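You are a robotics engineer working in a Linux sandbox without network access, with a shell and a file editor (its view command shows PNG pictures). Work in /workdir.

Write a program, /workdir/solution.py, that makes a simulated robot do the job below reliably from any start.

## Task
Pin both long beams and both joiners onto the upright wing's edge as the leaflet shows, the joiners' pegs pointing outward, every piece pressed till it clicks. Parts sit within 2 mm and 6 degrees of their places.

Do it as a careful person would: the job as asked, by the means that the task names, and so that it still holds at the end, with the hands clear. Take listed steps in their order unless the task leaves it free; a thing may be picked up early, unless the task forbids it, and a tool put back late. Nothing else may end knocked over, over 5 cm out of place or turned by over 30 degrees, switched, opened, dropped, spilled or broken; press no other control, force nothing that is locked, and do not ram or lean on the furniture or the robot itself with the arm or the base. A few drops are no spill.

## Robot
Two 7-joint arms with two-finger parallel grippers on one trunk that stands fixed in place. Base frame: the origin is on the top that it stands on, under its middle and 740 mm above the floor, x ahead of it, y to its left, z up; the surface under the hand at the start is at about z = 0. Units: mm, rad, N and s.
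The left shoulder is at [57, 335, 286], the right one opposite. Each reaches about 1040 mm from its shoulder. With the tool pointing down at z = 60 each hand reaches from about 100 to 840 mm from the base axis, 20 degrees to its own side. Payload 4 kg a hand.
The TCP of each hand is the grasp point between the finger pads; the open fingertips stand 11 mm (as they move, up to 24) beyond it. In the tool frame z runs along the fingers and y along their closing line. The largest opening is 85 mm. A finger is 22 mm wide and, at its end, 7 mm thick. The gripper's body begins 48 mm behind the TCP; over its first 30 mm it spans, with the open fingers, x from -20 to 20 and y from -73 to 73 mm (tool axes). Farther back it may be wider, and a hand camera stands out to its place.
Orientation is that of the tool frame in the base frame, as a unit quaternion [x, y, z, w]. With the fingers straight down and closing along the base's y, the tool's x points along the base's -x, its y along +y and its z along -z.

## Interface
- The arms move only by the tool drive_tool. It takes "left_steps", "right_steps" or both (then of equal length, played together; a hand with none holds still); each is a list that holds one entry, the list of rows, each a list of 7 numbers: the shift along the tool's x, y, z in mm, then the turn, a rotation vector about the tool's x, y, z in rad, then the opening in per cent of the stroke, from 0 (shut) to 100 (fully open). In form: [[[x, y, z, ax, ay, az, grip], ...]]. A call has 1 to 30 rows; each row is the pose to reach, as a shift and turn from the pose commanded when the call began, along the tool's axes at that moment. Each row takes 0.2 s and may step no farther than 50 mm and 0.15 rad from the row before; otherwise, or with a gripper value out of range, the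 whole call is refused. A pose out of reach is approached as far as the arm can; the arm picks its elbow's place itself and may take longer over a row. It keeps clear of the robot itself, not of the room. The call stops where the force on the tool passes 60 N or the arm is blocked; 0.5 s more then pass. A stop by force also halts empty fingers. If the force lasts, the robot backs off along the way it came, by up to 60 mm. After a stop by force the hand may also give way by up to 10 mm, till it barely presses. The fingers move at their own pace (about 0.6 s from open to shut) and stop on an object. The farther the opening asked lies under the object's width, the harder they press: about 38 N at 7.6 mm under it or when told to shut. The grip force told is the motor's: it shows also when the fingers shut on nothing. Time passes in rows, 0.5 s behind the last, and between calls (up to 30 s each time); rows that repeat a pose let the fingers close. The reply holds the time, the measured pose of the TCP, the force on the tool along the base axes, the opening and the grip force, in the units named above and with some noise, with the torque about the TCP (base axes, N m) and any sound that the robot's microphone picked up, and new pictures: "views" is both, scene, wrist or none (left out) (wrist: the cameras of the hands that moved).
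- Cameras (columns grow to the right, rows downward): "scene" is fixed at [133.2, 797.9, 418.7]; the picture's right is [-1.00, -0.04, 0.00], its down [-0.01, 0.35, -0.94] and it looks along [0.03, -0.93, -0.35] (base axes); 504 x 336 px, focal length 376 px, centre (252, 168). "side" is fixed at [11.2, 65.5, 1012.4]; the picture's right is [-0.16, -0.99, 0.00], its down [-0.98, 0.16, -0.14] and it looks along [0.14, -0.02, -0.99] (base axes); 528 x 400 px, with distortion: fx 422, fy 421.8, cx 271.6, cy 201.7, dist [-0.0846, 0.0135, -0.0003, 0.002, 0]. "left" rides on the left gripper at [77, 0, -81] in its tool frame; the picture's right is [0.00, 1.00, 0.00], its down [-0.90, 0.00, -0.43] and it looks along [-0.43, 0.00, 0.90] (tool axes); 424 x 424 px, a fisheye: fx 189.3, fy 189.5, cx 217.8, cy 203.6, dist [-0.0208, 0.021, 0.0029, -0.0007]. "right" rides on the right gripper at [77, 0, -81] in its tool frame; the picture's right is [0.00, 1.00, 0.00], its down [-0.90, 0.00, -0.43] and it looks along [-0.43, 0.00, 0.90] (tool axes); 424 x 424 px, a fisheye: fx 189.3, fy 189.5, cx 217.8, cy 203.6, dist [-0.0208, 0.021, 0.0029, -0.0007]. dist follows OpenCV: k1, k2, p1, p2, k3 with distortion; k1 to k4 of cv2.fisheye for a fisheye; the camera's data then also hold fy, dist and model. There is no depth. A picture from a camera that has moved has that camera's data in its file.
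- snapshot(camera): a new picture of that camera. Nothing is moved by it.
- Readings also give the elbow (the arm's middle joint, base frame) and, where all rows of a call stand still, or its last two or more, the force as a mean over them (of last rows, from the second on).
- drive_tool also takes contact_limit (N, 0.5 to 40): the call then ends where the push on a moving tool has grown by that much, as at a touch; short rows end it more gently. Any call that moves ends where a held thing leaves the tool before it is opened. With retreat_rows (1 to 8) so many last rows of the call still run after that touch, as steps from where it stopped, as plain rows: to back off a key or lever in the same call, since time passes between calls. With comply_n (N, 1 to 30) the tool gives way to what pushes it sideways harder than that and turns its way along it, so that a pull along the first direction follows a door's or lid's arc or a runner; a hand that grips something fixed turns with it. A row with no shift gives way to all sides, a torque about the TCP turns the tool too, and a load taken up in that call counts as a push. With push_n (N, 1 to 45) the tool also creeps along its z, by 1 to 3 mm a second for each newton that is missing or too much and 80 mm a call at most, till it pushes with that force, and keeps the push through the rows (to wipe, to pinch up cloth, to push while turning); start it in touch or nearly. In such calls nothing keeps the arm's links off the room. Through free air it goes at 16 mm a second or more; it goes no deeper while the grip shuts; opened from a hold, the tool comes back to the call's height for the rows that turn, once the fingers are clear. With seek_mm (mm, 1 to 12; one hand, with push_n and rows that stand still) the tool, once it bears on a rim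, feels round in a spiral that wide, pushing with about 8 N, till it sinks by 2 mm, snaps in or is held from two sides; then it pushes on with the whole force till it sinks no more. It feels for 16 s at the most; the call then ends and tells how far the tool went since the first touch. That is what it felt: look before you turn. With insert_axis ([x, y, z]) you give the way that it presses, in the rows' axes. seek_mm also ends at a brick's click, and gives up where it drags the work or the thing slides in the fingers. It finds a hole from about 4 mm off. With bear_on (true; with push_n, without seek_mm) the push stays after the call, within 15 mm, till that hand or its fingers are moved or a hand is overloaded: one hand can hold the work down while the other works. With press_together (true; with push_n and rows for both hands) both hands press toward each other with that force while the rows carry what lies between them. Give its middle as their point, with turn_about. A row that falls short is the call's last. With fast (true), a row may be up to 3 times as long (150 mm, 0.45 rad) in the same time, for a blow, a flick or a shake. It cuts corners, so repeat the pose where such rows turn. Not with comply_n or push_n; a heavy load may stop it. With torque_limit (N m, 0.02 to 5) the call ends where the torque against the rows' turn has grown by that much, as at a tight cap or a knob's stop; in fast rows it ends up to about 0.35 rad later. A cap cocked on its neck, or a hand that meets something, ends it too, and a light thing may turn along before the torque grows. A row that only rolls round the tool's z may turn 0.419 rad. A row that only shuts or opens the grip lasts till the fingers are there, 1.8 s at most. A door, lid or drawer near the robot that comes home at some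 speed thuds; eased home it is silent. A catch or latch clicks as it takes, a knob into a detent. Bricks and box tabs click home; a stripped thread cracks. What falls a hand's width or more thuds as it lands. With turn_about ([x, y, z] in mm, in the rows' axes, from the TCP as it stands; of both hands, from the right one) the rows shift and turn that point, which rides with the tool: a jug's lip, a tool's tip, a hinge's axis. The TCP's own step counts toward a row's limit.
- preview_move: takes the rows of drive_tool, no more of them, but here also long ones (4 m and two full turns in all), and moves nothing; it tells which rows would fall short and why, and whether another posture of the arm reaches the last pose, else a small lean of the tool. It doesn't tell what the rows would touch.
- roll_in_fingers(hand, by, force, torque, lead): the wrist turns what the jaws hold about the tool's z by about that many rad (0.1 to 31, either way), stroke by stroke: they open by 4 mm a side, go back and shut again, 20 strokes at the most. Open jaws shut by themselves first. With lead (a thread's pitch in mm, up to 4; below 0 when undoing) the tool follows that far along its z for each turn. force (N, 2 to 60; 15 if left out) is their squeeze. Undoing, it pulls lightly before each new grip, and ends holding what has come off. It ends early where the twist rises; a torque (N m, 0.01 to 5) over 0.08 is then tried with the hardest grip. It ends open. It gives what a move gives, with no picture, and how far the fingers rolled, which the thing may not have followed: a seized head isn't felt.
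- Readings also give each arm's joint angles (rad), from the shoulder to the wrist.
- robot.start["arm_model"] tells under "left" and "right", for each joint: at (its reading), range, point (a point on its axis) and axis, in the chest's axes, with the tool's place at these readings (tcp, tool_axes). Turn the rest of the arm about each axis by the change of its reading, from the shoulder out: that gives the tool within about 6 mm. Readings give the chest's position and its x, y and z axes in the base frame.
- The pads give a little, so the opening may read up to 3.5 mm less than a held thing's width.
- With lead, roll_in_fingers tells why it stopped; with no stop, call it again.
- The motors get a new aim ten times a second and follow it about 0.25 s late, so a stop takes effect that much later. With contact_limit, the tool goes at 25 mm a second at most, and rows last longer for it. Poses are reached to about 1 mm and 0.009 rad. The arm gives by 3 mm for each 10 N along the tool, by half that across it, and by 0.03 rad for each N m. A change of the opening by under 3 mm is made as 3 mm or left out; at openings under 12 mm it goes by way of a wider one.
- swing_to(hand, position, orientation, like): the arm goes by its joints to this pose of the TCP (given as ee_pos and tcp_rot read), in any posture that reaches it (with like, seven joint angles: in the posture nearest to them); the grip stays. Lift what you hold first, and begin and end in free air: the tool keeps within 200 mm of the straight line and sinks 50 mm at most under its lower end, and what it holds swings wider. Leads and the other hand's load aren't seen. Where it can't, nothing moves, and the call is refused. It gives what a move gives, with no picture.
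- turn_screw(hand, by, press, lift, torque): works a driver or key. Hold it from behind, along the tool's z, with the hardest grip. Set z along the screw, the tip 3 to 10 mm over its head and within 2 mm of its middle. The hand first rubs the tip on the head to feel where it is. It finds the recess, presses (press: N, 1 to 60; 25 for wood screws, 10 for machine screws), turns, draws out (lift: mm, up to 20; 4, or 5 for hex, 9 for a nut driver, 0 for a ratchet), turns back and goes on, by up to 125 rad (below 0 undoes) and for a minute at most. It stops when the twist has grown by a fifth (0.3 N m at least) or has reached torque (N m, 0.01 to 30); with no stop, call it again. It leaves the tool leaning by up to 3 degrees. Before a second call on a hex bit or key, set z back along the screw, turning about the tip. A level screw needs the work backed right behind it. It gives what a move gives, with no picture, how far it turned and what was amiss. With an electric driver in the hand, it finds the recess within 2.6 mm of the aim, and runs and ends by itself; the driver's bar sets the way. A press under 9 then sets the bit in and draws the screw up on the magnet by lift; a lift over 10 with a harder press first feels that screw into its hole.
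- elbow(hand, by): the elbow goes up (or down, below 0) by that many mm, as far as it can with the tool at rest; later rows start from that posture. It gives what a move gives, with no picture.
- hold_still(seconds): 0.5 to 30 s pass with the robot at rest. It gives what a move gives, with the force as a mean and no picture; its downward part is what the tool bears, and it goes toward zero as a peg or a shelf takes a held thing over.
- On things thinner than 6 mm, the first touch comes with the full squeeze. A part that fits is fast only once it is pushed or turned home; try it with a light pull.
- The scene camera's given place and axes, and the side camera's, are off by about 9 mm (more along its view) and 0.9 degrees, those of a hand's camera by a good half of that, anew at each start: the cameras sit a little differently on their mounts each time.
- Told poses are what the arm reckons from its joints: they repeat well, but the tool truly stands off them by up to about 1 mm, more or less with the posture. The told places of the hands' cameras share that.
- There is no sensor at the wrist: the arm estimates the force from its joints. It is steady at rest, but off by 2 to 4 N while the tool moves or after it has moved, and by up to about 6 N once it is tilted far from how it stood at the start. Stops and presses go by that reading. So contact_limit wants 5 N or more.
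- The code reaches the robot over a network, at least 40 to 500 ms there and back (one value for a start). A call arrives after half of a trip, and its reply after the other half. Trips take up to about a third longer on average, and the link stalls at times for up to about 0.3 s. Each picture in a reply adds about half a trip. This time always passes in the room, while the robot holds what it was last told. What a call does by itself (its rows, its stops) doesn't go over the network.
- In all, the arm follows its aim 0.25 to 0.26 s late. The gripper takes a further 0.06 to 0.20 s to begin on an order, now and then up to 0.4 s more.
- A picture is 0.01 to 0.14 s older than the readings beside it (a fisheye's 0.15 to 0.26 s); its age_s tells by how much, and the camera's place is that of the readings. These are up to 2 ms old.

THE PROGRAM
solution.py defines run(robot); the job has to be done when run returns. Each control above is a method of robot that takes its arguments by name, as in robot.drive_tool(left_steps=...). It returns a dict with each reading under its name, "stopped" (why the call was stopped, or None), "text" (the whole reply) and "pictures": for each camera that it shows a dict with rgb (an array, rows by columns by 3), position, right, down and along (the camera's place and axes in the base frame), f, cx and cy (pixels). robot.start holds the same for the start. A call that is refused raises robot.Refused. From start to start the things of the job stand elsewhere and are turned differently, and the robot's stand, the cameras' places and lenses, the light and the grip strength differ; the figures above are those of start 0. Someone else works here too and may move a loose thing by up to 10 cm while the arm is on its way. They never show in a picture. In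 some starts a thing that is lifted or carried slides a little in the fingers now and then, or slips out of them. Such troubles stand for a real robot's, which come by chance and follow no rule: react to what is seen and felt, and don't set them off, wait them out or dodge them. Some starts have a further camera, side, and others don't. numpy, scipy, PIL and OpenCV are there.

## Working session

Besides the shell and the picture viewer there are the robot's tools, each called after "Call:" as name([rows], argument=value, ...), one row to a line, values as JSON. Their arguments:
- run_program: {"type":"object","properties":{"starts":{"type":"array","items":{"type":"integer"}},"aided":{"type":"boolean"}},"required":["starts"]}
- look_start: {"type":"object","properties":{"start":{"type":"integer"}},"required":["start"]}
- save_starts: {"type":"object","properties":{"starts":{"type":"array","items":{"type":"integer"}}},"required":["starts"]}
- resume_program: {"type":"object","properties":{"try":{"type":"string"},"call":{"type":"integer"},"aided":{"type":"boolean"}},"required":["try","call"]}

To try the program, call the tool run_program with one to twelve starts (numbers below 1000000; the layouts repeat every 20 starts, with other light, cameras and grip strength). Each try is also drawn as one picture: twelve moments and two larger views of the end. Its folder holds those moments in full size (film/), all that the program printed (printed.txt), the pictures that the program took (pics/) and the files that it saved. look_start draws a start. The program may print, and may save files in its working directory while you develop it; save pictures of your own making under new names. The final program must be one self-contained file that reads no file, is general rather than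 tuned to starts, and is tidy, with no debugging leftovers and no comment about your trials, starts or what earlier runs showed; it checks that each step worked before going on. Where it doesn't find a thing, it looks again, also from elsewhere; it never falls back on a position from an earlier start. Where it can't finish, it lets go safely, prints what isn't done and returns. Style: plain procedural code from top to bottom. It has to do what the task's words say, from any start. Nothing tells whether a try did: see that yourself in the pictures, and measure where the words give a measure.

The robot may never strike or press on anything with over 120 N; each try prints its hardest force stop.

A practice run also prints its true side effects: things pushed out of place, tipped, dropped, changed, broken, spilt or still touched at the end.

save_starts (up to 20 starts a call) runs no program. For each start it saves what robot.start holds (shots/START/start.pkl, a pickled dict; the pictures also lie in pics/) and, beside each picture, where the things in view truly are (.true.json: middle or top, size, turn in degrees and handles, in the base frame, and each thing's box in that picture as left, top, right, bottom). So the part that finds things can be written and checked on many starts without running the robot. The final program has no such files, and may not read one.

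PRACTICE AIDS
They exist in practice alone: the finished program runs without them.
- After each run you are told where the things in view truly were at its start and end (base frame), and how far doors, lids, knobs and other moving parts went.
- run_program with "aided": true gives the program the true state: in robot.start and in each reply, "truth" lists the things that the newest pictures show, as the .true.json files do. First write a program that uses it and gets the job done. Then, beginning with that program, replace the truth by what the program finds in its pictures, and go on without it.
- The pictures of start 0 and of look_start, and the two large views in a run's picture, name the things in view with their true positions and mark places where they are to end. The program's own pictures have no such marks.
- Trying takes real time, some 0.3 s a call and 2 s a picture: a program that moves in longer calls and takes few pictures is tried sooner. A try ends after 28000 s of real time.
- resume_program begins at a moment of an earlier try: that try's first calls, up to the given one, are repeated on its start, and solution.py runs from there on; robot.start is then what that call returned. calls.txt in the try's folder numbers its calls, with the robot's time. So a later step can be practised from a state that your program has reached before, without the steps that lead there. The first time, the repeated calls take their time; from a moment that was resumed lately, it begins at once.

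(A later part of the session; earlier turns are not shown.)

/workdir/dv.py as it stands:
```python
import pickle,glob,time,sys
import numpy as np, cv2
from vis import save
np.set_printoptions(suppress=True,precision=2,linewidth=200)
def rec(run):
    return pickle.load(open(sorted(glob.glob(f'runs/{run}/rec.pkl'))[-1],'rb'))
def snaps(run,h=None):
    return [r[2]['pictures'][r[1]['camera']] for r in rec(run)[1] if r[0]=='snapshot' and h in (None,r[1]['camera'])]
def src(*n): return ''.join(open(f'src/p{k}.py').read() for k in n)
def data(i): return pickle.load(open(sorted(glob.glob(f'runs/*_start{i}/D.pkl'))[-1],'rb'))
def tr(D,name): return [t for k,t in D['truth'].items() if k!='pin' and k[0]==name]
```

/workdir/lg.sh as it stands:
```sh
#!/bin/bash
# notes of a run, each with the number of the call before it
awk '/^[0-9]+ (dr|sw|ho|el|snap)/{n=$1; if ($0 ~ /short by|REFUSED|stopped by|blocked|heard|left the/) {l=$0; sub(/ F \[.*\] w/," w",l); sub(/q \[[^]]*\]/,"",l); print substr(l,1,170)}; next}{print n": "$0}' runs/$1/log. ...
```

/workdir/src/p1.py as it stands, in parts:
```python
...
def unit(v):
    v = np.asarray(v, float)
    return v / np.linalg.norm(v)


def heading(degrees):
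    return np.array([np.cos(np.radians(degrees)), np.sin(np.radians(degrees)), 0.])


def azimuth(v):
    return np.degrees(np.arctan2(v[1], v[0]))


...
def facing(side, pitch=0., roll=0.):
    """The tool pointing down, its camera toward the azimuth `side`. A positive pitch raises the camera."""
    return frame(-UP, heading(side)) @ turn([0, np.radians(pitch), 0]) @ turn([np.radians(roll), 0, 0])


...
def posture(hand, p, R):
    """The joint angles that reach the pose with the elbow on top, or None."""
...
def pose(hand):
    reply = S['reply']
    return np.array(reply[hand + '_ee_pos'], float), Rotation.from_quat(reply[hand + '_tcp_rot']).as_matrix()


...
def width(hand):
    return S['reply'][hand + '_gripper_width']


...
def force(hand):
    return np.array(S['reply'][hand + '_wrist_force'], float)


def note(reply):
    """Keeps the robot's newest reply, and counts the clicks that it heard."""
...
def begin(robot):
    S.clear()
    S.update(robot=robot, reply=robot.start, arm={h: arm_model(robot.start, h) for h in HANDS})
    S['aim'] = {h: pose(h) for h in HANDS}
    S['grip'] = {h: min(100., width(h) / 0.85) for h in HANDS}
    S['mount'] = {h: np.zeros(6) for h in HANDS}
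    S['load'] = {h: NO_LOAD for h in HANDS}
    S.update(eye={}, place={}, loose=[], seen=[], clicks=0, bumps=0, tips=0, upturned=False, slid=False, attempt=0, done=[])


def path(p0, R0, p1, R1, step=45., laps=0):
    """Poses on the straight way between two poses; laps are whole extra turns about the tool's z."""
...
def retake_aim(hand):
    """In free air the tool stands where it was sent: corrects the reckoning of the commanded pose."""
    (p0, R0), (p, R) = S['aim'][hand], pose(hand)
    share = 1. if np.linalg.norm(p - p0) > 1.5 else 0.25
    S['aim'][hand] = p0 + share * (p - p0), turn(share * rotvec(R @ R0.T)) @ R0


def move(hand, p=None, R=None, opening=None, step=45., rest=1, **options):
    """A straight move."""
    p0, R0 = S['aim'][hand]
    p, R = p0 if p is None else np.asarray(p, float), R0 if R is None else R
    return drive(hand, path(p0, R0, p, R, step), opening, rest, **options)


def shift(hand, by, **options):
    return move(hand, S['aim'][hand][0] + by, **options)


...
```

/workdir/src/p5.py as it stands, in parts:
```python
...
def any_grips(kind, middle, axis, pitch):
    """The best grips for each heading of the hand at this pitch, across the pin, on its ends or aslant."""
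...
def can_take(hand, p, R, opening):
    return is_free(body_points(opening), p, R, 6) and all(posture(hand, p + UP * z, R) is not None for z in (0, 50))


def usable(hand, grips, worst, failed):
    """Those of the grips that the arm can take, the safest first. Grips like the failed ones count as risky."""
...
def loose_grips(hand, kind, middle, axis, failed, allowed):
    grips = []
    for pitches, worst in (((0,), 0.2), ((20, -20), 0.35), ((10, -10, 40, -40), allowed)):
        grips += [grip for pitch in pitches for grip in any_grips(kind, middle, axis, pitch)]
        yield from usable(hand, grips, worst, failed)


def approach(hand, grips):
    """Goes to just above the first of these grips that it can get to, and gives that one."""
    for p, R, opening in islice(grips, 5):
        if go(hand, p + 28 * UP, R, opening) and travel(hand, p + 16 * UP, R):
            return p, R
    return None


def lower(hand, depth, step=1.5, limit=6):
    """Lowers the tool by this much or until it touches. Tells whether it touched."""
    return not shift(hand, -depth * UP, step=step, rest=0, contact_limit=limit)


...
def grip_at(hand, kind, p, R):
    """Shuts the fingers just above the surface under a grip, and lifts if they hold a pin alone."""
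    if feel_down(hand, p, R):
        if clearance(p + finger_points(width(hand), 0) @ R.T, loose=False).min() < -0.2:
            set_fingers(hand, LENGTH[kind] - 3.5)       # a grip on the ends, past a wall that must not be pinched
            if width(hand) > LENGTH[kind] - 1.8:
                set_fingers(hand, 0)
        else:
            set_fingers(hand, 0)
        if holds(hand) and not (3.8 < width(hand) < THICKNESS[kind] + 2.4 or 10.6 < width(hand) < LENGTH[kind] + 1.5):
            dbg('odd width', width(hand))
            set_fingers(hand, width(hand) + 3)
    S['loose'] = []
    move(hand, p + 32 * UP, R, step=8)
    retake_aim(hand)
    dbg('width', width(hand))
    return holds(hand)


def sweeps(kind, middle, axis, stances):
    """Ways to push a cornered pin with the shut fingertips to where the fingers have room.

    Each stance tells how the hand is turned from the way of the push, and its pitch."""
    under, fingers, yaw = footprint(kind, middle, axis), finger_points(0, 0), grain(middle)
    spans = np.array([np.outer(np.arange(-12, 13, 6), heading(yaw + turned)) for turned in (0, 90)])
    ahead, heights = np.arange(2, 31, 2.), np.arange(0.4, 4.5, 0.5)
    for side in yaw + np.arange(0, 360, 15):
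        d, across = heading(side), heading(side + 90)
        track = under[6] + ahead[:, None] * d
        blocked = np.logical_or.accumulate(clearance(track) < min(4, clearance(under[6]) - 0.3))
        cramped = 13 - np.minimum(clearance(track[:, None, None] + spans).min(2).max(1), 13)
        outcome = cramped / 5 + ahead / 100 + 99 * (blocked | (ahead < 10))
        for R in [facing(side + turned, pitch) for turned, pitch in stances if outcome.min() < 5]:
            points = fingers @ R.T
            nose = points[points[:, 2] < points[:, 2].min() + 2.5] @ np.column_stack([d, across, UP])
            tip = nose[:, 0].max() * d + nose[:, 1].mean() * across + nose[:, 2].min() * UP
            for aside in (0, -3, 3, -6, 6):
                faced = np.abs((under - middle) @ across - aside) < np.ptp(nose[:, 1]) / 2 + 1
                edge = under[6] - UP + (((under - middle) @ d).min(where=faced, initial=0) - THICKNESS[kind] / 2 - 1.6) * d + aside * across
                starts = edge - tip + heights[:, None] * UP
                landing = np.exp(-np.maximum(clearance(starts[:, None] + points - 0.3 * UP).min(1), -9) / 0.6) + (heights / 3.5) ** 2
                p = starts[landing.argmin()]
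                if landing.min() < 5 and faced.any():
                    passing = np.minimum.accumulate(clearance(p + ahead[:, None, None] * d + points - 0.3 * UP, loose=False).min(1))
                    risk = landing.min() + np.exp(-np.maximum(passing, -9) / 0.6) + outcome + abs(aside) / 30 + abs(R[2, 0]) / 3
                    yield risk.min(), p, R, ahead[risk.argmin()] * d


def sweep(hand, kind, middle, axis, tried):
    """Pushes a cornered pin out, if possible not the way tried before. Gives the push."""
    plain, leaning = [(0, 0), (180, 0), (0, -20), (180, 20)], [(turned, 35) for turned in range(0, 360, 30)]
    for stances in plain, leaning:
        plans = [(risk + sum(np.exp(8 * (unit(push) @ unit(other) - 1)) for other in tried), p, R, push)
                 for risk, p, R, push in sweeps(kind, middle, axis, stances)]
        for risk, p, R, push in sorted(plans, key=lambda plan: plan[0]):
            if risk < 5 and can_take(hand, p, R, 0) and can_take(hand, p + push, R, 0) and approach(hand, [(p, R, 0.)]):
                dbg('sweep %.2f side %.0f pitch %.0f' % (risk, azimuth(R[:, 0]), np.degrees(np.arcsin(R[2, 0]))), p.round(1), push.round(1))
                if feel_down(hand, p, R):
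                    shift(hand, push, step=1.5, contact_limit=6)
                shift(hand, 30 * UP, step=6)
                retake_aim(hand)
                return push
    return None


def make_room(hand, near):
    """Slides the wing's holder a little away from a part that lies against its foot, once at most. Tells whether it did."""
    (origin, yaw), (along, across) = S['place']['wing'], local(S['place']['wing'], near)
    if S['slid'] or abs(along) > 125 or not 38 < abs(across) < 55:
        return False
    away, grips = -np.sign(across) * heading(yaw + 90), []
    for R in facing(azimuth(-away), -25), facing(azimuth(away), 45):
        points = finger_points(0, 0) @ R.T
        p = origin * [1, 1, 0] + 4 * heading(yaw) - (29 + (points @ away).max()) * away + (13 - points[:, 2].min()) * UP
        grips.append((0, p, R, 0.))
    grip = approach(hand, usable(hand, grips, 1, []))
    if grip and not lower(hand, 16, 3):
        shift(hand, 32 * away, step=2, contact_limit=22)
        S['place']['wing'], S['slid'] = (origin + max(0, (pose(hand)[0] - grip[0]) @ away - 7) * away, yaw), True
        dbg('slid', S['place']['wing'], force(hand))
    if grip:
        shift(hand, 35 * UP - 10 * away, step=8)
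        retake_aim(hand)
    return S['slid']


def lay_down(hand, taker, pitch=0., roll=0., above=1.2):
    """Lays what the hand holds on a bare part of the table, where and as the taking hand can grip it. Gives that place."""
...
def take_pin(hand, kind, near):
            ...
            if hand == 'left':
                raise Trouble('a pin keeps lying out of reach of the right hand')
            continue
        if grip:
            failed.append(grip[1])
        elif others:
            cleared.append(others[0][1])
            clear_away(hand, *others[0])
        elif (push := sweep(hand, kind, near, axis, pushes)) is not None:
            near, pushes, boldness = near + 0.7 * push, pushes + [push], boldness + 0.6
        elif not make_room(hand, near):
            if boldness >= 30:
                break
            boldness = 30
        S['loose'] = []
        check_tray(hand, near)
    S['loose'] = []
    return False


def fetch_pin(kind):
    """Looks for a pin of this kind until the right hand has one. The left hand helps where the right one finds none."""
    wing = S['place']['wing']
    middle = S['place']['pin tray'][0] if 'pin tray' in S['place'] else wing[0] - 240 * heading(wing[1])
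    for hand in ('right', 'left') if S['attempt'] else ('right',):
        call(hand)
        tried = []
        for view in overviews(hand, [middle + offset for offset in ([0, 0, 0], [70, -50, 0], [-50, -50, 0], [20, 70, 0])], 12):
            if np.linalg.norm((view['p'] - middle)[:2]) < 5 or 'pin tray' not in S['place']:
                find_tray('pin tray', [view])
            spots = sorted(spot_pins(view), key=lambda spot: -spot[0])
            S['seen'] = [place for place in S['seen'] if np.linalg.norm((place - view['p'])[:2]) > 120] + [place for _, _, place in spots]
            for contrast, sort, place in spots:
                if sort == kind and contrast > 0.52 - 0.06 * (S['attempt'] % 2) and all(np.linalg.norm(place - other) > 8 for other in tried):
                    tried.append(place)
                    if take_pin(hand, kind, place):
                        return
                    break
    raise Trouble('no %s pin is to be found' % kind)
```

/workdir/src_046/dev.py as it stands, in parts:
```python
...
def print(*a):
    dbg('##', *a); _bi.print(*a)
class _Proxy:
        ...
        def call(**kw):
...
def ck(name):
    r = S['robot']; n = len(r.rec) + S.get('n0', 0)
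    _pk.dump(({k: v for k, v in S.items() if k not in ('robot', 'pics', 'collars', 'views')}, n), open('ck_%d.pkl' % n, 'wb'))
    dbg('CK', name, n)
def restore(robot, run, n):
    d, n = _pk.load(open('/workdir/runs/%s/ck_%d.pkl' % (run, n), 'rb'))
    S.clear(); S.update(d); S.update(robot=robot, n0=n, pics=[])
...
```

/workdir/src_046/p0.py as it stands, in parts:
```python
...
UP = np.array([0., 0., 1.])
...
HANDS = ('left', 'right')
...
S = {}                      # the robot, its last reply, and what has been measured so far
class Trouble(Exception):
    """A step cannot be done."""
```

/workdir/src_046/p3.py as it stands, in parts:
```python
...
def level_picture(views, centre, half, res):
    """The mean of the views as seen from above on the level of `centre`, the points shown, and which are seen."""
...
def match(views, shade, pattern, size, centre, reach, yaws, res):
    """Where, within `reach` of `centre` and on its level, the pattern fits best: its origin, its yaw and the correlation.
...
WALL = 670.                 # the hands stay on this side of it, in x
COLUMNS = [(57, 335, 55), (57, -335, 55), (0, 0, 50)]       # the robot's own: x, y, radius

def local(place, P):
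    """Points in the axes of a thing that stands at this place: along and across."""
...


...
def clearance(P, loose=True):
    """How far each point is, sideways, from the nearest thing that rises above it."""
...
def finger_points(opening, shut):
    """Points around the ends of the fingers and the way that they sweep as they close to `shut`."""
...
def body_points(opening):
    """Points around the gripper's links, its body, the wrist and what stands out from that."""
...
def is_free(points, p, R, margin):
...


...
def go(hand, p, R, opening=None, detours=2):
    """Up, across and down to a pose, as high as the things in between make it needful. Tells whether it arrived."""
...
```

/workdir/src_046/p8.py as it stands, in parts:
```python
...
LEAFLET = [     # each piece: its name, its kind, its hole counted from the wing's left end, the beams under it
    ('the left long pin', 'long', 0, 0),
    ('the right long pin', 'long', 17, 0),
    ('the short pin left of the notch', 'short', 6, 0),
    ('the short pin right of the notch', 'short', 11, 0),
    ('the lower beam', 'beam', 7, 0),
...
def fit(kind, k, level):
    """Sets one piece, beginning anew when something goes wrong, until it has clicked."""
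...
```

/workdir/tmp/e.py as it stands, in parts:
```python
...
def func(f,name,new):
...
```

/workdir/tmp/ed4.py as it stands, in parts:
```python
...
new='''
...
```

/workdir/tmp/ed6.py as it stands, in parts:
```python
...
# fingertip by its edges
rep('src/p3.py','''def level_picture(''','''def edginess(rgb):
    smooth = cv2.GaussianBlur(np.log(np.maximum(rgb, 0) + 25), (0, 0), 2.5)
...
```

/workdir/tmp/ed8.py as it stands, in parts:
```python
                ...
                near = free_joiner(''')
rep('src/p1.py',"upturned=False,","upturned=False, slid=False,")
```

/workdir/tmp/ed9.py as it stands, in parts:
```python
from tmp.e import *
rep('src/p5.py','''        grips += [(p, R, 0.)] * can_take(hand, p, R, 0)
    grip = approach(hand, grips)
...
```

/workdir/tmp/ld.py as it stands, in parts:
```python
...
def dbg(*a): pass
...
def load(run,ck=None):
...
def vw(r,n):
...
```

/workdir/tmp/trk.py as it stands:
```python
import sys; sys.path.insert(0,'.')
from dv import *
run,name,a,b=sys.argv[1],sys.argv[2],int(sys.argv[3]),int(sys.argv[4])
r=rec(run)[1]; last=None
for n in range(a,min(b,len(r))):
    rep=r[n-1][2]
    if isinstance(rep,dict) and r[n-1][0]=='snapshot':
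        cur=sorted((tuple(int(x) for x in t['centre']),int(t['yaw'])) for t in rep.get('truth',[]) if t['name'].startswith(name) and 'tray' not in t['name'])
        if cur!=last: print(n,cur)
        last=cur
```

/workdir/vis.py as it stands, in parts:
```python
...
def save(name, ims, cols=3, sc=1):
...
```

```bash
cd /workdir; ./lg.sh 050_start28 | awk -F: '$1>=776 && $1<=900' | cut -c1-150 | grep -v "elbow\|others \[\] \[\]\|low swing" | head -48;  ./lg.sh 050_start28 | grep "124,322" | cut -c1-150 | head -5
```

```text
779: pin short [251.3 124. 41.8] [-0.2 0.93 -0.32] 0.66 []
795: pin short [257.4 152.9 5. ] [0. 0. 1.] 0 []
819: pin short [201.3 37.8 3. ] [-0.51 0.77 -0.39] 0.96 [([201,38,3],-136,84)]
821: sweep 0.57 side -45 pitch 35 [194.7 28.7 27.1] [-2.6 9.7 0. ]
824: touch True [-0.1 0.5 -1.5]
838: pin short [203.5 40.7 2.5] [-0.57 0.81 -0.1 ] 0.92 [([203,41,3],-144,84)]
844: sweep 1.21 side -45 pitch 35 [198.1 61.6 28.6] [ -4.1 -15.5 0. ]
847: touch False [-0.3 0.4 -2.9]
859: pin short [204.3 33.2 -0.5] [-0.79 0.59 -0.18] 0.79 [([205,33,3],-119,84)]
868: pin short [206.2 32.2 3.4] [ 0.79 -0.44 0.42] 0.89 [([205,33,3],-119,84)]
870: sweep 2.81 side -45 pitch 35 [198.9 26.1 28.6] [-6.7 25.1 0. ]
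873: touch True [-0.7 0.4 -2.1]
885: pin short [209.3 49.3 8.8] [-0.01 0.88 0.48] 0.57 []
894: pin short [210.4 54.8 10.4] [0.24 0.96 0.13] 0.38 []
455: pin short [123.7 321.8 2.6] [0.77 0.48 0.42] 0.98 [([124,322,3],-45,84)]
461: pin short [123.7 322.2 2. ] [0.79 0.6 0.09] 0.98 [([124,322,3],-45,84)]
498: pin short [124. 322. 2.3] [0.8 0.59 0.08] 0.98 [([124,322,3],-45,84)]
504: pin short [123.7 321.9 2.3] [0.79 0.6 0.09] 0.98 [([124,322,3],-45,84)]
753: pin short [123.8 322. 2. ] [ 0.77 0.63 -0.12] 0.98 [([124,322,3],-45,84)]
```

```bash
cd /workdir; cat > tmp/w0.py <<'EOF'
import sys,re,glob; sys.path.insert(0,'.')
import numpy as np
for f in sorted(glob.glob('runs/0[345]*_start*/log.txt')):
    if int(f[5:8])<36: continue
    L=open(f).read().split('\n'); last=None; w0=False; g=''; n=0; tch=''
    for l in L:
        m=re.match(r'(\d+) ',l)
        if m: n=int(m[1])
        if l.startswith('CK'): last=None; w0=False
        m=re.match(r'pin (long|short) .*\[\(\[([-\d.]+), ([-\d.]+), ([-\d.]+)\], ([-\d.]+), (\d+)',l)
        if m:
            cur=np.array([float(x) for x in m.groups()[1:]])
            if w0 and last is not None:
                d=cur[:2]-last[:2]; D=np.hypot(*d)
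                a=(np.degrees(np.arctan2(d[1],d[0]))-last[3]+90)%180-90
                if D>15: print(f[5:-8],n,m[1],last[:3],'moved %.0f'%D,'dir %.0f'%a,'dyaw %.0f'%((cur[3]-last[3]+180)%360-180),g[10:42],tch)
                else: small=globals().get('small',0)+1
            last=cur; w0=False
        if l.startswith('grip risk'): g=l
        if l.startswith('touch'): tch=l[6:]
        if l.startswith('width 0.0'): w0=True
print('small',small)
EOF
python tmp/w0.py | cut -c1-150
```

```text
036_start16 343 short [257. 231.   8.] moved 67 dir -85 dyaw 74 0.55 side 0 pitch 0 open 22 [260 True [ 0.7  0.3 -0.6]
036_start18 286 long [183. 105.   8.] moved 339 dir 17 dyaw -142 1.04 side 2 pitch 0 open 26 [182 False [ 0.  -0.3 -1.5]
040_start18 716 short [366. 149.   3.] moved 40 dir 38 dyaw -48 0.00 side 4 pitch 0 open 12 [357 True [-0.4 -0.2 -1.3]
042_start207 471 short [152. 361.   3.] moved 138 dir 68 dyaw -82 0.74 side 130 pitch 40 open 20 [ True [ 0.6 -0.1 -0.5]
044_start25 758 short [331. 220.   3.] moved 144 dir 33 dyaw -141 0.00 side 105 pitch 0 open 12 [3 True [-0.2  0.4 -0.5]
044_start28 132 long [133. 179.   3.] moved 51 dir -69 dyaw 9 0.00 side -177 pitch 0 open 12 [ True [ 0.3  0.2 -0.6]
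044_start28 566 short [257. 335.   8.] moved 23 dir -36 dyaw 112 0.35 side 8 pitch 0 open 23 [260 True [ 0.4  0.6 -0.8]
045_start307 416 long [324. -11.   3.] moved 93 dir 88 dyaw 0 0.00 side 127 pitch 0 open 12 [3 True [-0.1  0.5 -0.5]
049_start307 75 long [305.  80.   3.] moved 36 dir 80 dyaw 163 0.01 side 111 pitch 0 open 11 [3 True [ 0.6 -0.2 -0.5]
050_start21 170 long [297.  89.   3.] moved 56 dir -4 dyaw -30 0.00 side 161 pitch 0 open 12 [3 True [ 0.2  0.5 -0.2]
050_start25 218 long [149. 219.   3.] moved 61 dir -13 dyaw 18 0.21 side -16 pitch 0 open 31 [1 False [ 0.4 -0.  -1.6]
050_start25 250 long [ 95. 247.   3.] moved 68 dir -12 dyaw 24 0.74 side 179 pitch 40 open 30 [ True [-0.2  0.1 -1.4]
small 3
```

```bash
cd /workdir; cat tmp/v2.py; python tmp/v2.py 050_start25 241 250; cp tmp/a.png tmp/a1.png; python tmp/v2.py 050_start28 455 885; python -c "
from PIL import Image
a=Image.open('tmp/a1.png');b=Image.open('tmp/a.png');print(a.size,b.size)
c=Image.new('RGB',(max(a.width,b.width),a.height+b.height));c.paste(a,(0,0));c.paste(b,(0,a.height));c.thumbnail((1000,1000));c.save('tmp/a.png')"
```

```text
exec(open('tmp/ld.py').read())
r=load(sys.argv[1]); ims=[]
for n in map(int,sys.argv[2:]):
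    v=vw(r,n); im=v['rgb'].copy(); cv2.putText(im,str(v['n']),(5,20),0,0.7,(255,0,0),2); ims.append(im)
save('tmp/a.png',ims,3)
(848, 424) (848, 424)
```

View /workdir/tmp/a.png

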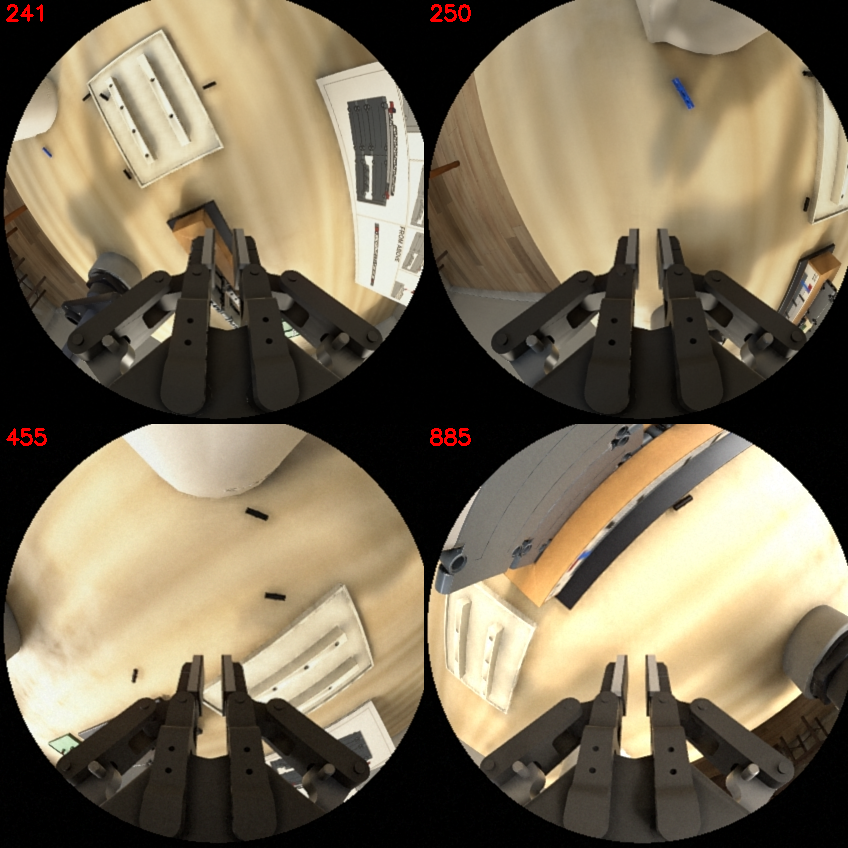

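```bash
cd /workdir; cat > tmp/t_c.py <<'EOF'
exec(open('tmp/ld.py').read())
r=load('050_start28',400)
def why(hand,kind,m,ax,pitches):
    out=[]
    for pitch in pitches:
        gs=sorted(any_grips(kind,m,ax,pitch),key=lambda g:g[0]); c=[0,0,0,0]; best=None
        for risk,p,R,o in gs:
            if risk>1.5: break
            c[0]+=1
            if not is_free(body_points(o),p,R,6): continue
            c[1]+=1
            if not all(posture(hand,p+UP*z,R) is not None for z in (0,50)): continue
            c[2]+=1
            if not is_free(np.r_[finger_points(o,0)[::3],body_points(o)],p+28*UP,R,5): continue
            c[3]+=1; best=best or (round(risk,2),round(azimuth(R[:,0])))
        out.append((pitch,c,best))
    return out
for kind,m,ax in (('short',[123.7,322,2.8],[.77,.63,0]),('long',[28.3,256.8,2.8],[-.31,.94,0])):
    print(kind)
    for o in why('right',kind,np.array(m),unit(ax),(0,20,-20,30,-30,40,-40,50,-50,60,-60)): print('  ',o)
EOF
python tmp/t_c.py | sed 's/np.float64//g'; ./lg.sh 050_start25 | awk -F: '$1>=250 && $1<=306' | grep -v "grip risk" | cut -c1-150 | head; awk '$1>=250 && $1<=272' runs/050_start25/log.txt | grep "dr\|sw\|el" | cut -c1-170 | head -20
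```

```text
short
   (0, [38, 0, 0, 0], None)
   (20, [0, 0, 0, 0], None)
   (-20, [0, 0, 0, 0], None)
   (30, [0, 0, 0, 0], None)
   (-30, [0, 0, 0, 0], None)
   (40, [0, 0, 0, 0], None)
   (-40, [0, 0, 0, 0], None)
   (50, [0, 0, 0, 0], None)
   (-50, [0, 0, 0, 0], None)
   (60, [0, 0, 0, 0], None)
   (-60, [0, 0, 0, 0], None)
long
   (0, [72, 0, 0, 0], None)
   (20, [12, 0, 0, 0], None)
   (-20, [12, 0, 0, 0], None)
   (30, [6, 0, 0, 0], None)
   (-30, [6, 2, 2, 0], None)
   (40, [8, 0, 0, 0], None)
   (-40, [8, 4, 4, 0], None)
   (50, [8, 8, 8, 2], ((0.41), 28))
   (-50, [8, 0, 0, 0], None)
   (60, [8, 8, 8, 4], ((0.27), 18))
   (-60, [8, 0, 0, 0], None)
250: pin long [ 28.3 256.8 2.7] [-0.31 0.94 0.11] 0.97 [([28,257,3],-152,93)]
250: others [] []
252: sweep 0.30 side 14 pitch 35 [ 28.6 233.2 26.6] [-2.4 9.7 0. ]
255: touch True [ 0.2 -0.1 -0.9]
261: elbow 41 [ 1.4 1. -0.7 1.4 0.7 1. -2.1]
265: pin long [ 27.6 261. 2.1] [-0.33 0.89 0.32] 0.97 [([27,261,3],-152,93)]
265: others [] []
271: pin long [ 27.3 261.7 2.5] [-0.25 0.94 -0.24] 0.98 [([27,261,3],-152,93)]
271: others [] []
301: reseat -0 [ 0.1 0. 0.1 2.5 0. 0.6 -0.3] [-0.8 0. 0. 2.5 -0. 0.6 1.4] False
251 drR 473 11 [28.0, 232.9, 54.8] F [1.1, -1.0, -0.3] w 0.0 q [1.7, 1.0, -0.4, 1.4, 1.0, 1.2, -2.4]  
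252 drR 474 2 [29.2, 232.5, 42.2] F [-0.1, -0.2, -0.9] w 0.0 q   
254 drR 476 3 [28.9, 233.0, 29.9] F [0.3, -0.1, 0.9] w 0.0 q  {'contact_limit': 6} 
255 drR 478 6 [28.8, 233.1, 25.7] F [0.3, -0.3, 1.7] w 0.0 q  {'contact_limit': 6} stopped in row 6 (right hand): the force on the tool changed by as much as was asked; t
256 drR 479 2 [28.8, 233.2, 25.7] F [0.2, -0.3, 1.4] w 0.0 q   
257 drR 482 8 [26.1, 242.4, 26.3] F [-0.8, 1.1, 0.2] w 0.0 q [1.7, 1.1, -0.4, 1.4, 1.1, 1.2, -2.4] {'contact_limit': 6} 
258 drR 484 6 [26.0, 242.2, 56.4] F [-0.5, -0.2, 0.1] w 0.0 q   
259 drR 485 6 [-62.6, 209.3, 52.6] F [-2.1, -0.8, -0.5] w 12.2 q   
262 elR 489 0 [-62.5, 209.5, 52.3] F [0.3, 0.4, -1.2] w 12.2 q [1.6, 0.9, -0.3, 1.4, 0.3, 0.9, -1.7]  
263 drR 491 3 [-72.4, 237.9, 51.9] F [-1.6, 0.5, -0.3] w 12.2 q   
266 drR 503 3 [-44.0, 185.8, 52.4] F [0.0, -2.0, 0.4] w 12.2 q   
269 drR 506 3 [-72.3, 234.8, 51.6] F [-0.7, -1.1, 0.2] w 12.2 q   
272 drR 522 17 [314.3, -88.5, 265.2] F [-0.9, -1.1, -0.6] w 12.2 q [0.3, 0.2, -0.6, 1.8, 0.1, 1.2, 0.5]  
```

```bash
cd /workdir; cat > tmp/t_d.py <<'EOF'
exec(open('tmp/ld.py').read())
ims=[]
for run,n in (('050_start25',250),('050_start25',241),('050_start28',455),('050_start28',498)):
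    r=load(run); v=vw(r,n); print(v['p'].round())
    rgb,P,seen=level_picture([v],np.array([57.,335,0]),(110,110),0.5)
    im=np.ascontiguousarray(np.clip(rgb,0,255).astype(np.uint8))
    for rad,c in ((45,(255,0,0)),(55,(0,160,0))): cv2.circle(im,(220,220),rad*2,c,1)
    ims.append(im)
save('tmp/a.png',ims,2)
EOF
python tmp/t_d.py
```

```text
[ -3. 243. 137.]
[291. 144. 230.]
[126. 287. 136.]
[125. 288. 136.]
```

View /workdir/tmp/a.png

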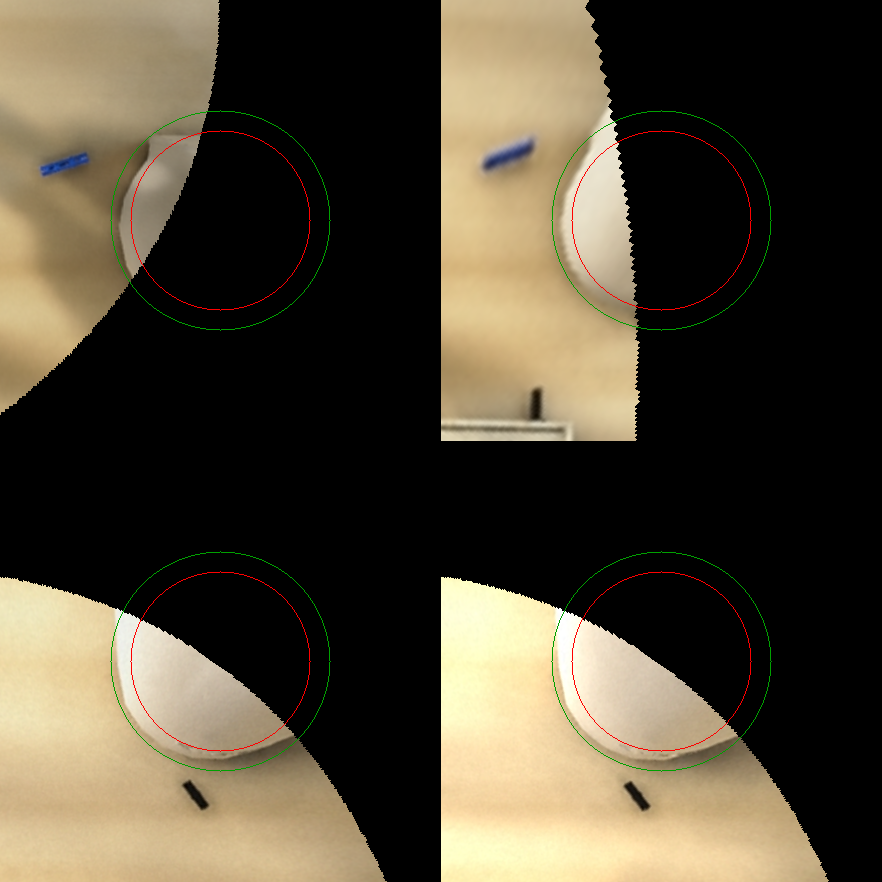

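```bash
cd /workdir; cp -r src src_050; cat > tmp/ed10.py <<'EOF'
from tmp.e import *
rep('src/p3.py','COLUMNS = [(57, 335, 55), (57, -335, 55), (0, 0, 50)]','COLUMNS = [(57, 335, 50), (57, -335, 50), (0, 0, 50)]')
rep('src/p5.py','''((10, -10, 40, -40), allowed)):''','''((10, -10, 40, -40, 55), allowed)):''')
rep('src/p5.py','''def approach(hand, grips):''','''def over(p, R):
    """The place above a grip, and drawn back from it as the hand leans, where the hand comes in and leaves."""
    return p + 17 * UP - 14 * R[:, 2]


def approach(hand, grips):''')
rep('src/p5.py','go(hand, p + 28 * UP, R, opening) and travel','go(hand, over(p, R), R, opening) and travel')
rep('src/p5.py','''    move(hand, p + 32 * UP, R, step=8)
''','''    move(hand, over(p, R), R, step=8)
''')
rep('src/p5.py','''                shift(hand, 30 * UP, step=6)
''','''                move(hand, over(*S['aim'][hand]), step=6)
''')
rep('src/p5.py','''        outcome = cramped / 5 + ahead / 100 + 99 * (blocked | (ahead < 10))
''','''        shaded = min(clearance(under[6] + 110 * UP) + 30, 70) - np.minimum(clearance(track + 110 * UP), 70)     # by tall things
        outcome = cramped / 5 + shaded / 25 + ahead / 100 + 99 * (blocked | (ahead < 10))
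''')
rep('src/p5.py','''    plain, leaning = [(0, 0), (180, 0), (0, -20), (180, 20)], [(turned, 35) for turned in range(0, 360, 30)]
    for stances in plain, leaning:
''','''    plain = [(0, 0), (180, 0), (0, -20), (180, 20)]
    for stances in plain, list(product(range(0, 360, 30), [35])), list(product(range(-90, 91, 15), [55])):
''')
rep('src/p5.py','''        elif (push := sweep(hand, kind, near, axis, pushes)) is not None:
            near, pushes, boldness = near + 0.7 * push, pushes + [push], boldness + 0.6
        elif not make_room(hand, near):
            if boldness >= 30:
                break
            boldness = 30
''','''        elif make_room(hand, near):
            failed = []
        elif (push := sweep(hand, kind, near, axis, pushes)) is not None:
            near, pushes, boldness = near + 0.7 * push, pushes[-1:] + [push], boldness + 0.6
        elif boldness < 30:
            boldness = 30
        else:
            break
''')
func('src/p5.py','make_room','''
def make_room(hand, near):
    """Slides the wing's holder a little away from a part that lies at its foot, twice at most. Tells whether it did."""
    (origin, yaw), (along, across), slides = S['place']['wing'], local(S['place']['wing'], near), S['slides']
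    if slides > 1 or abs(along - 4) > 120 or not 38 < abs(across) < 58:
        return False
    away, grips = -np.sign(across) * heading(yaw + 90), []
    for R in facing(azimuth(-away), -25), facing(azimuth(away), 45):
        points = finger_points(0, 0) @ R.T
        p = origin * [1, 1, 0] + 4 * heading(yaw) - (29 + (points @ away).max()) * away + (13 - points[:, 2].min()) * UP
        grips.append((0, p, R, 0.))
    grip = approach(hand, usable(hand, grips, 1, []))
    if grip and not lower(hand, 16, 3):
        S['slides'] += 1
        shift(hand, 31 * away, step=2, contact_limit=22)
        S['place']['wing'] = origin + max(0, (pose(hand)[0] - grip[0]) @ away - 6) * away, yaw
        dbg('slid', S['place']['wing'], force(hand))
    if grip:
        move(hand, over(*S['aim'][hand]) - 10 * away, step=8)
        retake_aim(hand)
    return S['slides'] > slides
''')
rep('src/p1.py',"slid=False,","slides=0,")
EOF
python -c "exec(open('tmp/ed10.py').read())"
cat > tmp/t_m.py <<'EOF'
exec(open('tmp/ld.py').read())
r=load('050_start28',400); del S['place']['pin tray']; S['place']['pin tray']=(np.array([290.,230,19]),-90.)
cx,cy=map(float,sys.argv[1:3]); hand=sys.argv[3]
def ok(p,R,o): return is_free(np.r_[finger_points(o,0)[::3],body_points(o)],over(p,R),R,5)
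def cat(kind,m,ax):
    for p,R,o in islice(loose_grips(hand,kind,m,ax,[],1.5),5):
        if ok(p,R,o): return 'G%02d'%abs(round(np.degrees(np.arcsin(R[2,0]))))
    for st in [(0,0),(180,0),(0,-20),(180,20)],list(product(range(0,360,30),[35])),list(product(range(-90,91,15),[55])):
        for risk,p,R,push in sorted(sweeps(kind,m,ax,st),key=lambda p:p[0]):
            if risk<5 and can_take(hand,p,R,0) and can_take(hand,p+push,R,0) and ok(p,R,0):
                return 's%+02d'%(np.hypot(*(m+push-[cx,cy,0])[:2])-np.hypot(*(m-[cx,cy,0])[:2]))
    return '---'
for ang in map(int,sys.argv[4:]):
    t=time.time()
    print('%4d'%ang,' | '.join(' '.join(cat('short',np.array([cx,cy,2.8])+rad*heading(ang),heading(ang+o)) for o in os_) for rad,os_ in ((52.6,[90]),(60,[90,45]),(70,[90,45,0]),(85,[90,45,0]),(100,[90,0]))),round(time.time()-t),flush=True)
EOF
(python tmp/t_m.py 57 335 right -120 -75 > tmp/m1.txt & python tmp/t_m.py 57 335 right -30 15 > tmp/m2.txt; wait); cat tmp/m1.txt tmp/m2.txt
```

```text
-120 --- | G55 s+7 | G40 G55 G40 | G20 G40 G20 | G20 G20 60
 -75 --- | s-1 s+7 | G40 G40 G40 | G20 G40 G20 | G20 G20 63
 -30 --- | G55 s+7 | G55 s+12 G55 | G20 G40 G20 | G20 G20 66
  15 --- | s+7 s+7 | s+18 G55 s+23 | G20 G55 G55 | G55 G55 85
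```

```bash
cd /workdir; cat > tmp/ed11.py <<'EOF'
from tmp.e import *
func('src/p5.py','make_room','''
def make_room(hand, near):
    """Slides the wing's holder 2 cm away from a part that lies at its foot, never far from its place. Tells whether it did."""
    (origin, yaw), (along, across) = S['place']['wing'], local(S['place']['wing'], near)
    away, grips = -np.sign(across) * heading(yaw + 90), []
    if abs(along - 4) > 120 or not 38 < abs(across) < 58 or S['slid'] @ away > 23:
        return False
    for R in facing(azimuth(-away), -25), facing(azimuth(away), 45):
        points = finger_points(0, 0) @ R.T
        p = origin * [1, 1, 0] + 4 * heading(yaw) - (29 + (points @ away).max()) * away + (13 - points[:, 2].min()) * UP
        grips.append((0, p, R, 0.))
    grip = approach(hand, usable(hand, grips, 1, []))
    if not grip:
        return False
    if not lower(hand, 16, 3):
        shift(hand, 30 * away, step=2, contact_limit=22)
    moved = max(0, (pose(hand)[0] - grip[0]) @ away - 6)
    S['place']['wing'], S['slid'] = (origin + moved * away, yaw), S['slid'] + moved * away
    dbg('slid', S['place']['wing'], force(hand))
    move(hand, over(*S['aim'][hand]) - 10 * away, step=8)
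    retake_aim(hand)
    return moved > 5
''')
rep('src/p1.py',"slides=0,","slid=np.zeros(3),")
rep('src/p5.py','''                    break
    raise Trouble('no %s pin is to be found' % kind)''','''                    break
    if S['attempt'] in (1, 2):      # a pin that lies against the holder's dark foot hardly shows
        call('right')
        make_room('right', wing[0] + 45 * heading(wing[1] + 90 + 180 * S['attempt']))
    raise Trouble('no %s pin is to be found' % kind)''')
EOF
python -c "exec(open('tmp/ed11.py').read())"; ls runs/050_start28/ck* runs/050_start25/ck* | tr '\n' ' '
cat > ex24.py <<'EOF'


def run(robot):
    import os
    name, n, first = open('/workdir/tmp/resume.txt').read().split()
    restore(robot, name, int(n))
    S['reply'] = dict(S['reply']); S.update(n0=0, slid=np.zeros(3))
    note(robot.hold_still(seconds=0.5))
    S['aim'] = {h: pose(h) for h in HANDS}; S['grip'] = {h: width(h) / 0.85 for h in HANDS}
    for piece in LEAFLET[len(S['done']):][:int(first)]:
        ck('===== %s' % piece[0])
        fit(*piece[1:])
        S['done'].append(piece)
    print('done')
EOF
echo "050_start28 739 2" > tmp/resume.txt; ./mk.sh ex24.py
```

```text
runs/050_start25/ck_175.pkl runs/050_start25/ck_66.pkl runs/050_start28/ck_179.pkl runs/050_start28/ck_270.pkl runs/050_start28/ck_392.pkl runs/050_start28/ck_588.pkl runs/050_start28/ck_66.pkl runs/050_start28/ck_673.pkl runs/050_start28/ck_739.pkl 
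```

Call:
resume_program(try="050_start28", call=894, aided=true)

```text
start 28: the program crashed; ended at 13111 s after 6075 calls; force stops 0; side effects: none; picture: runs/051_start28/film.png
truly, at the start (base frame, mm): long pin middle [273.0, 269.0, 8.0], turned 106.0 degrees; long pin middle [318.0, 342.0, 10.0], turned -125.0 degrees; short pin middle [183.0, 302.0, 3.0], turned 120.0 degrees; short pin middle [177.0, 153.0, 3.0], turned -153.0 degrees; long beam middle [276.0, -210.0, 16.0], turned -90.0 degrees; long beam middle [316.0, -210.0, 16.0], turned -90.0 degrees; joiner middle [240.0, -176.0, 16.0], turned -90.0 degrees; wing leaflet middle [509.0, 165.0, 133.0], turned -88.0 degrees; upright wing middle [250.0, 40.0, 58.0], turned -90.0 degrees; slotted holder middle [250.0, 40.0, 19.0], turned -90.0 degrees; pin tray middle [275.0, 283.0, 10.0], turned -82.0 degrees; beam tray middle [280.0, -210.0, 7.0], turned -90.0 degrees
truly, at the end (base frame, mm): long pin middle [215.0, -24.0, 106.0], turned 9.0 degrees; long pin middle [216.0, 112.0, 106.0], turned -11.0 degrees; long beam middle [216.0, 56.0, 106.0], turned 89.0 degrees; long beam middle [265.0, -129.0, 14.0], turned -77.0 degrees; joiner middle [152.0, -229.0, 3.0], turned -162.0 degrees; beam tray middle [282.0, -211.0, 7.0], turned -90.0 degrees; upright wing middle [215.0, 40.0, 58.0], turned -91.0 degrees; slotted holder middle [215.0, 40.0, 19.0], turned -91.0 degrees
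Traceback (most recent call last):
  File "solution.py", line 1798, in run
    try: _run(p)
         ~~~~^^^
  File "solution.py", line 1759, in run
    fit(*piece[1:])
    ~~~^^^^^^^^^^^^
  File "solution.py", line 1727, in fit
    raise reason
  File "solution.py", line 1720, in fit
    SETTERS[kind](kind, k, level)
    ~~~~~~~~~~~~~^^^^^^^^^^^^^^^^
  File "solution.py", line 1636, in set_pin
    fetch_pin(kind)
    ~~~~~~~~~^^^^^^
  File "solution.py", line 1266, in fetch_pin
    raise Trouble('no %s pin is to be found' % kind)
<run_path>.Trouble: no short pin is to be found
```

```bash
cd /workdir; ./lg.sh 051_start28 | grep "slid\|TROUBLE\|CK\|heard" | cut -c1-130 | head -20;  ./lg.sh 051_start28 | cut -c1-140 | grep -v "elbow\|others \[\] \[\]\|low swing\|tray\|reseat" | head -40; python tmp/trk.py 051_start28 "short pin" 1 6000 | sed 's/, ((2[0-9]*, [0-9]*, 102), [-0-9]*)//g; s/((2[0-9]*, [0-9]*, 102), [-0-9]*),* *//g' | awk '{$1=""; if(!($0 in s)){s[$0]=1; print}}' | head -30
```

```text
1: CK ===== the left short pin in the lower beam 1
877: TROUBLE no short pin is to be found
1571: TROUBLE no short pin is to be found
2081: slid (array([232.56099058,43.2493725 ,102. ]),(-90)) [ 8.3 0.5 -2.3]
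2082: TROUBLE no short pin is to be found
2162 drR 5721 9 [173.6,40.8,57.1] w 0 heard: thud|stopped in row 1 (right hand): the held thing left the tool; the commanded pose 
2162: TROUBLE a part has slipped from the fingers
2277: TROUBLE the left hand does not get the pin
2391 drL 6139 2 [233.5,84.9,137.5] w 4.7 q heard: snap
2394: CK ===== the right short pin in the lower beam 2394
2619: TROUBLE no short pin is to be found
3008: TROUBLE no short pin is to be found
3474: slid (array([215.78103991,43.34230446,102. ]),(-90.3)) [ 8.9 0.2 -1. ]
3475: TROUBLE no short pin is to be found
3925: TROUBLE no short pin is to be found
4267: TROUBLE no short pin is to be found
4620: TROUBLE no short pin is to be found
5042: TROUBLE no short pin is to be found
5399: TROUBLE no short pin is to be found
5760: TROUBLE no short pin is to be found
1: CK ===== the left short pin in the lower beam 1
11 drR 1829 5 [170.8,224.5,56.7] w 12 q right hand out of reach,approached as far as the arm can: row 4 (row 4: the arm would meet the robot
12 drR 1830 2 [170.7,224.3,56.4] w 12 q right hand out of reach,approached as far as the arm can: row 1 (row 1: the arm would meet the robot
13 drR 1831 2 [170.7,224.3,56.4] w 12 q right hand out of reach,approached as far as the arm can: row 1 (row 1: the arm would meet the robot
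16: pin short [123.7 321.9 2. ] [0.8 0.59 0.08] 0.98 [([124,322,3],-45,84)]
16: grip risk 1.46 side 136 pitch 55 open 20 [135. 312.6 23.3]
18 drR 1845 2 [143.3,304.5,48.5] w 20 q right hand out of reach,approached as far as the arm can: row 1 (row 1: the arm would meet the robot
20 drR 1850 2 [143.3,304.3,48.3] w 20 q right hand out of reach,approached as far as the arm can: row 1 (row 1: the arm would meet the robot
21 drR 1851 2 [143.3,304.4,48.3] w 20 q right hand out of reach,approached as far as the arm can: row 1 (row 1: the arm would meet the robot
23 drR 1858 2 [136.9,296.5,48.3] w 0 q right hand out of reach,approached as far as the arm can: row 1 (row 1: the arm would meet the robot'
24 drR 1859 2 [137,296.4,48.3] w 0 q right hand out of reach,approached as far as the arm can: row 1 (row 1: the arm would meet the robot's 
25 drR 1860 2 [137,296.4,48.3] w 0 q right hand out of reach,approached as far as the arm can: row 1 (row 1: the arm would meet the robot's 
32 drR 1879 2 [126.2,283.2,48.5] w 0 q right hand out of reach,approached as far as the arm can: row 1 (row 1: the arm would meet the robot'
34 drR 1885 2 [126,283.1,48.1] w 0 q right hand out of reach,approached as far as the arm can: row 1 (row 1: the arm would meet the robot's 
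35 drR 1886 2 [126,283.1,48.1] w 0 q right hand out of reach,approached as far as the arm can: row 1 (row 1: the arm would meet the robot's 
42 drR 1914 2 [133.6,291.6,46] w 0 q right hand out of reach,approached as far as the arm can: row 1 (row 1: the arm would meet the robot's 
43 drR 1915 2 [133.8,291.6,46.1] w 0 q right hand out of reach,approached as far as the arm can: row 1 (row 1: the arm would meet the robot'
44 drR 1916 2 [133.8,291.6,46.1] w 0 q right hand out of reach,approached as far as the arm can: row 1 (row 1: the arm would meet the robot'
50 drR 1933 2 [127.7,286,45.1] w 0 q right hand out of reach,approached as far as the arm can: row 1 (row 1: the arm would meet the robot's 
52 drR 1936 18 [127.8,285.9,45.1] w 0 right hand out of reach,approached as far as the arm can: row 1 (row 1: the arm would meet the robot's
53 drR 1937 18 [127.8,286,45.3] w 0 right hand out of reach,approached as far as the arm can: row 1 (row 1: the arm would meet the robot's b
55 drR 1939 18 [127.4,286.4,65.1] w 0 right hand out of reach,approached as far as the arm can: row 1 (row 1: the arm would meet the robot's
56 drR 1940 18 [127.3,286.4,64.9] w 0 right hand out of reach,approached as far as the arm can: row 1 (row 1: the arm would meet the robot's
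57 drR 1942 18 [127.3,286.4,65] w 0 right hand out of reach,approached as far as the arm can: row 1 (row 1: the arm would meet the robot's b
58 drR 1943 18 [127.3,286.4,65] w 0 right hand out of reach,approached as far as the arm can: row 1 (row 1: the arm would meet the robot's b
59 drR 1944 18 [127.3,286.4,65] w 0 right hand out of reach,approached as far as the arm can: row 1 (row 1: the arm would meet the robot's b
60 drR 1945 18 [127.3,286.4,65] w 0 right hand out of reach,approached as far as the arm can: row 1 (row 1: the arm would meet the robot's b
61 drR 1946 18 [127.3,286.4,65] w 0 right hand out of reach,approached as far as the arm can: row 1 (row 1: the arm would meet the robot's b
62 drR 1947 18 [127.3,286.4,65] w 0 right hand out of reach,approached as far as the arm can: row 1 (row 1: the arm would meet the robot's b
63 drR 1948 18 [127.3,286.4,65] w 0 right hand out of reach,approached as far as the arm can: row 1 (row 1: the arm would meet the robot's b
64 drR 1949 18 [127.3,286.4,65] w 0 right hand out of reach,approached as far as the arm can: row 1 (row 1: the arm would meet the robot's b
65 drR 1950 18 [127.3,286.4,65] w 0 right hand out of reach,approached as far as the arm can: row 1 (row 1: the arm would meet the robot's b
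66 drR 1952 18 [127.3,286.4,65] w 0 right hand out of reach,approached as far as the arm can: row 1 (row 1: the arm would meet the robot's b
67 drR 1953 18 [127.3,286.4,65] w 0 right hand out of reach,approached as far as the arm can: row 1 (row 1: the arm would meet the robot's b
68 drR 1954 18 [127.3,286.4,65] w 0 right hand out of reach,approached as far as the arm can: row 1 (row 1: the arm would meet the robot's b
69 drR 1955 18 [127.3,286.4,65] w 0 right hand out of reach,approached as far as the arm can: row 1 (row 1: the arm would meet the robot's b
70 drR 1956 18 [127.3,286.4,65] w 0 right hand out of reach,approached as far as the arm can: row 1 (row 1: the arm would meet the robot's b
71 drR 1957 18 [127.3,286.4,65] w 0 right hand out of reach,approached as far as the arm can: row 1 (row 1: the arm would meet the robot's b
72 drR 1958 18 [127.3,286.4,65] w 0 right hand out of reach,approached as far as the arm can: row 1 (row 1: the arm would meet the robot's b
73 drR 1959 18 [127.3,286.4,65] w 0 right hand out of reach,approached as far as the arm can: row 1 (row 1: the arm would meet the robot's b
 [((124, 322, 3), -45), ((209, 42, 3), 177)]
 [((209, 42, 3), 177)]
 [((118, 346, 3), 74), ((209, 42, 3), 177)]
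 [((114, 347, 3), 84), ((209, 42, 3), 177)]
 [((114, 347, 3), 84)]
 []
 [((114, 347, 3), 84), ((186, 40, 3), 17)]
 [((186, 40, 3), 17)]
 [((114, 347, 3), 84), ((140, 32, 3), 112)]
 [((140, 32, 3), 112)]
 [((120, 104, 3), 125)]
 [((114, 347, 3), 84), ((127, 186, 3), 134)]
 [((127, 186, 3), 134)]
 [((274, 326, 129), 164)]
 [((264, 326, 135), 164)]
 [((236, 89, 149), -109)]
 [((236, 169, 149), -109)]
 [((114, 347, 3), 84), ((233, 88, 110), -110)]
 [((233, 88, 110), -110)]
 [((216, 88, 110), -110)]
 [((114, 347, 3), 84), ((216, 88, 110), -110)]
 [((216, 88, 110), -111)]
 [((114, 347, 3), 84), ((216, 88, 110), -111)]
```

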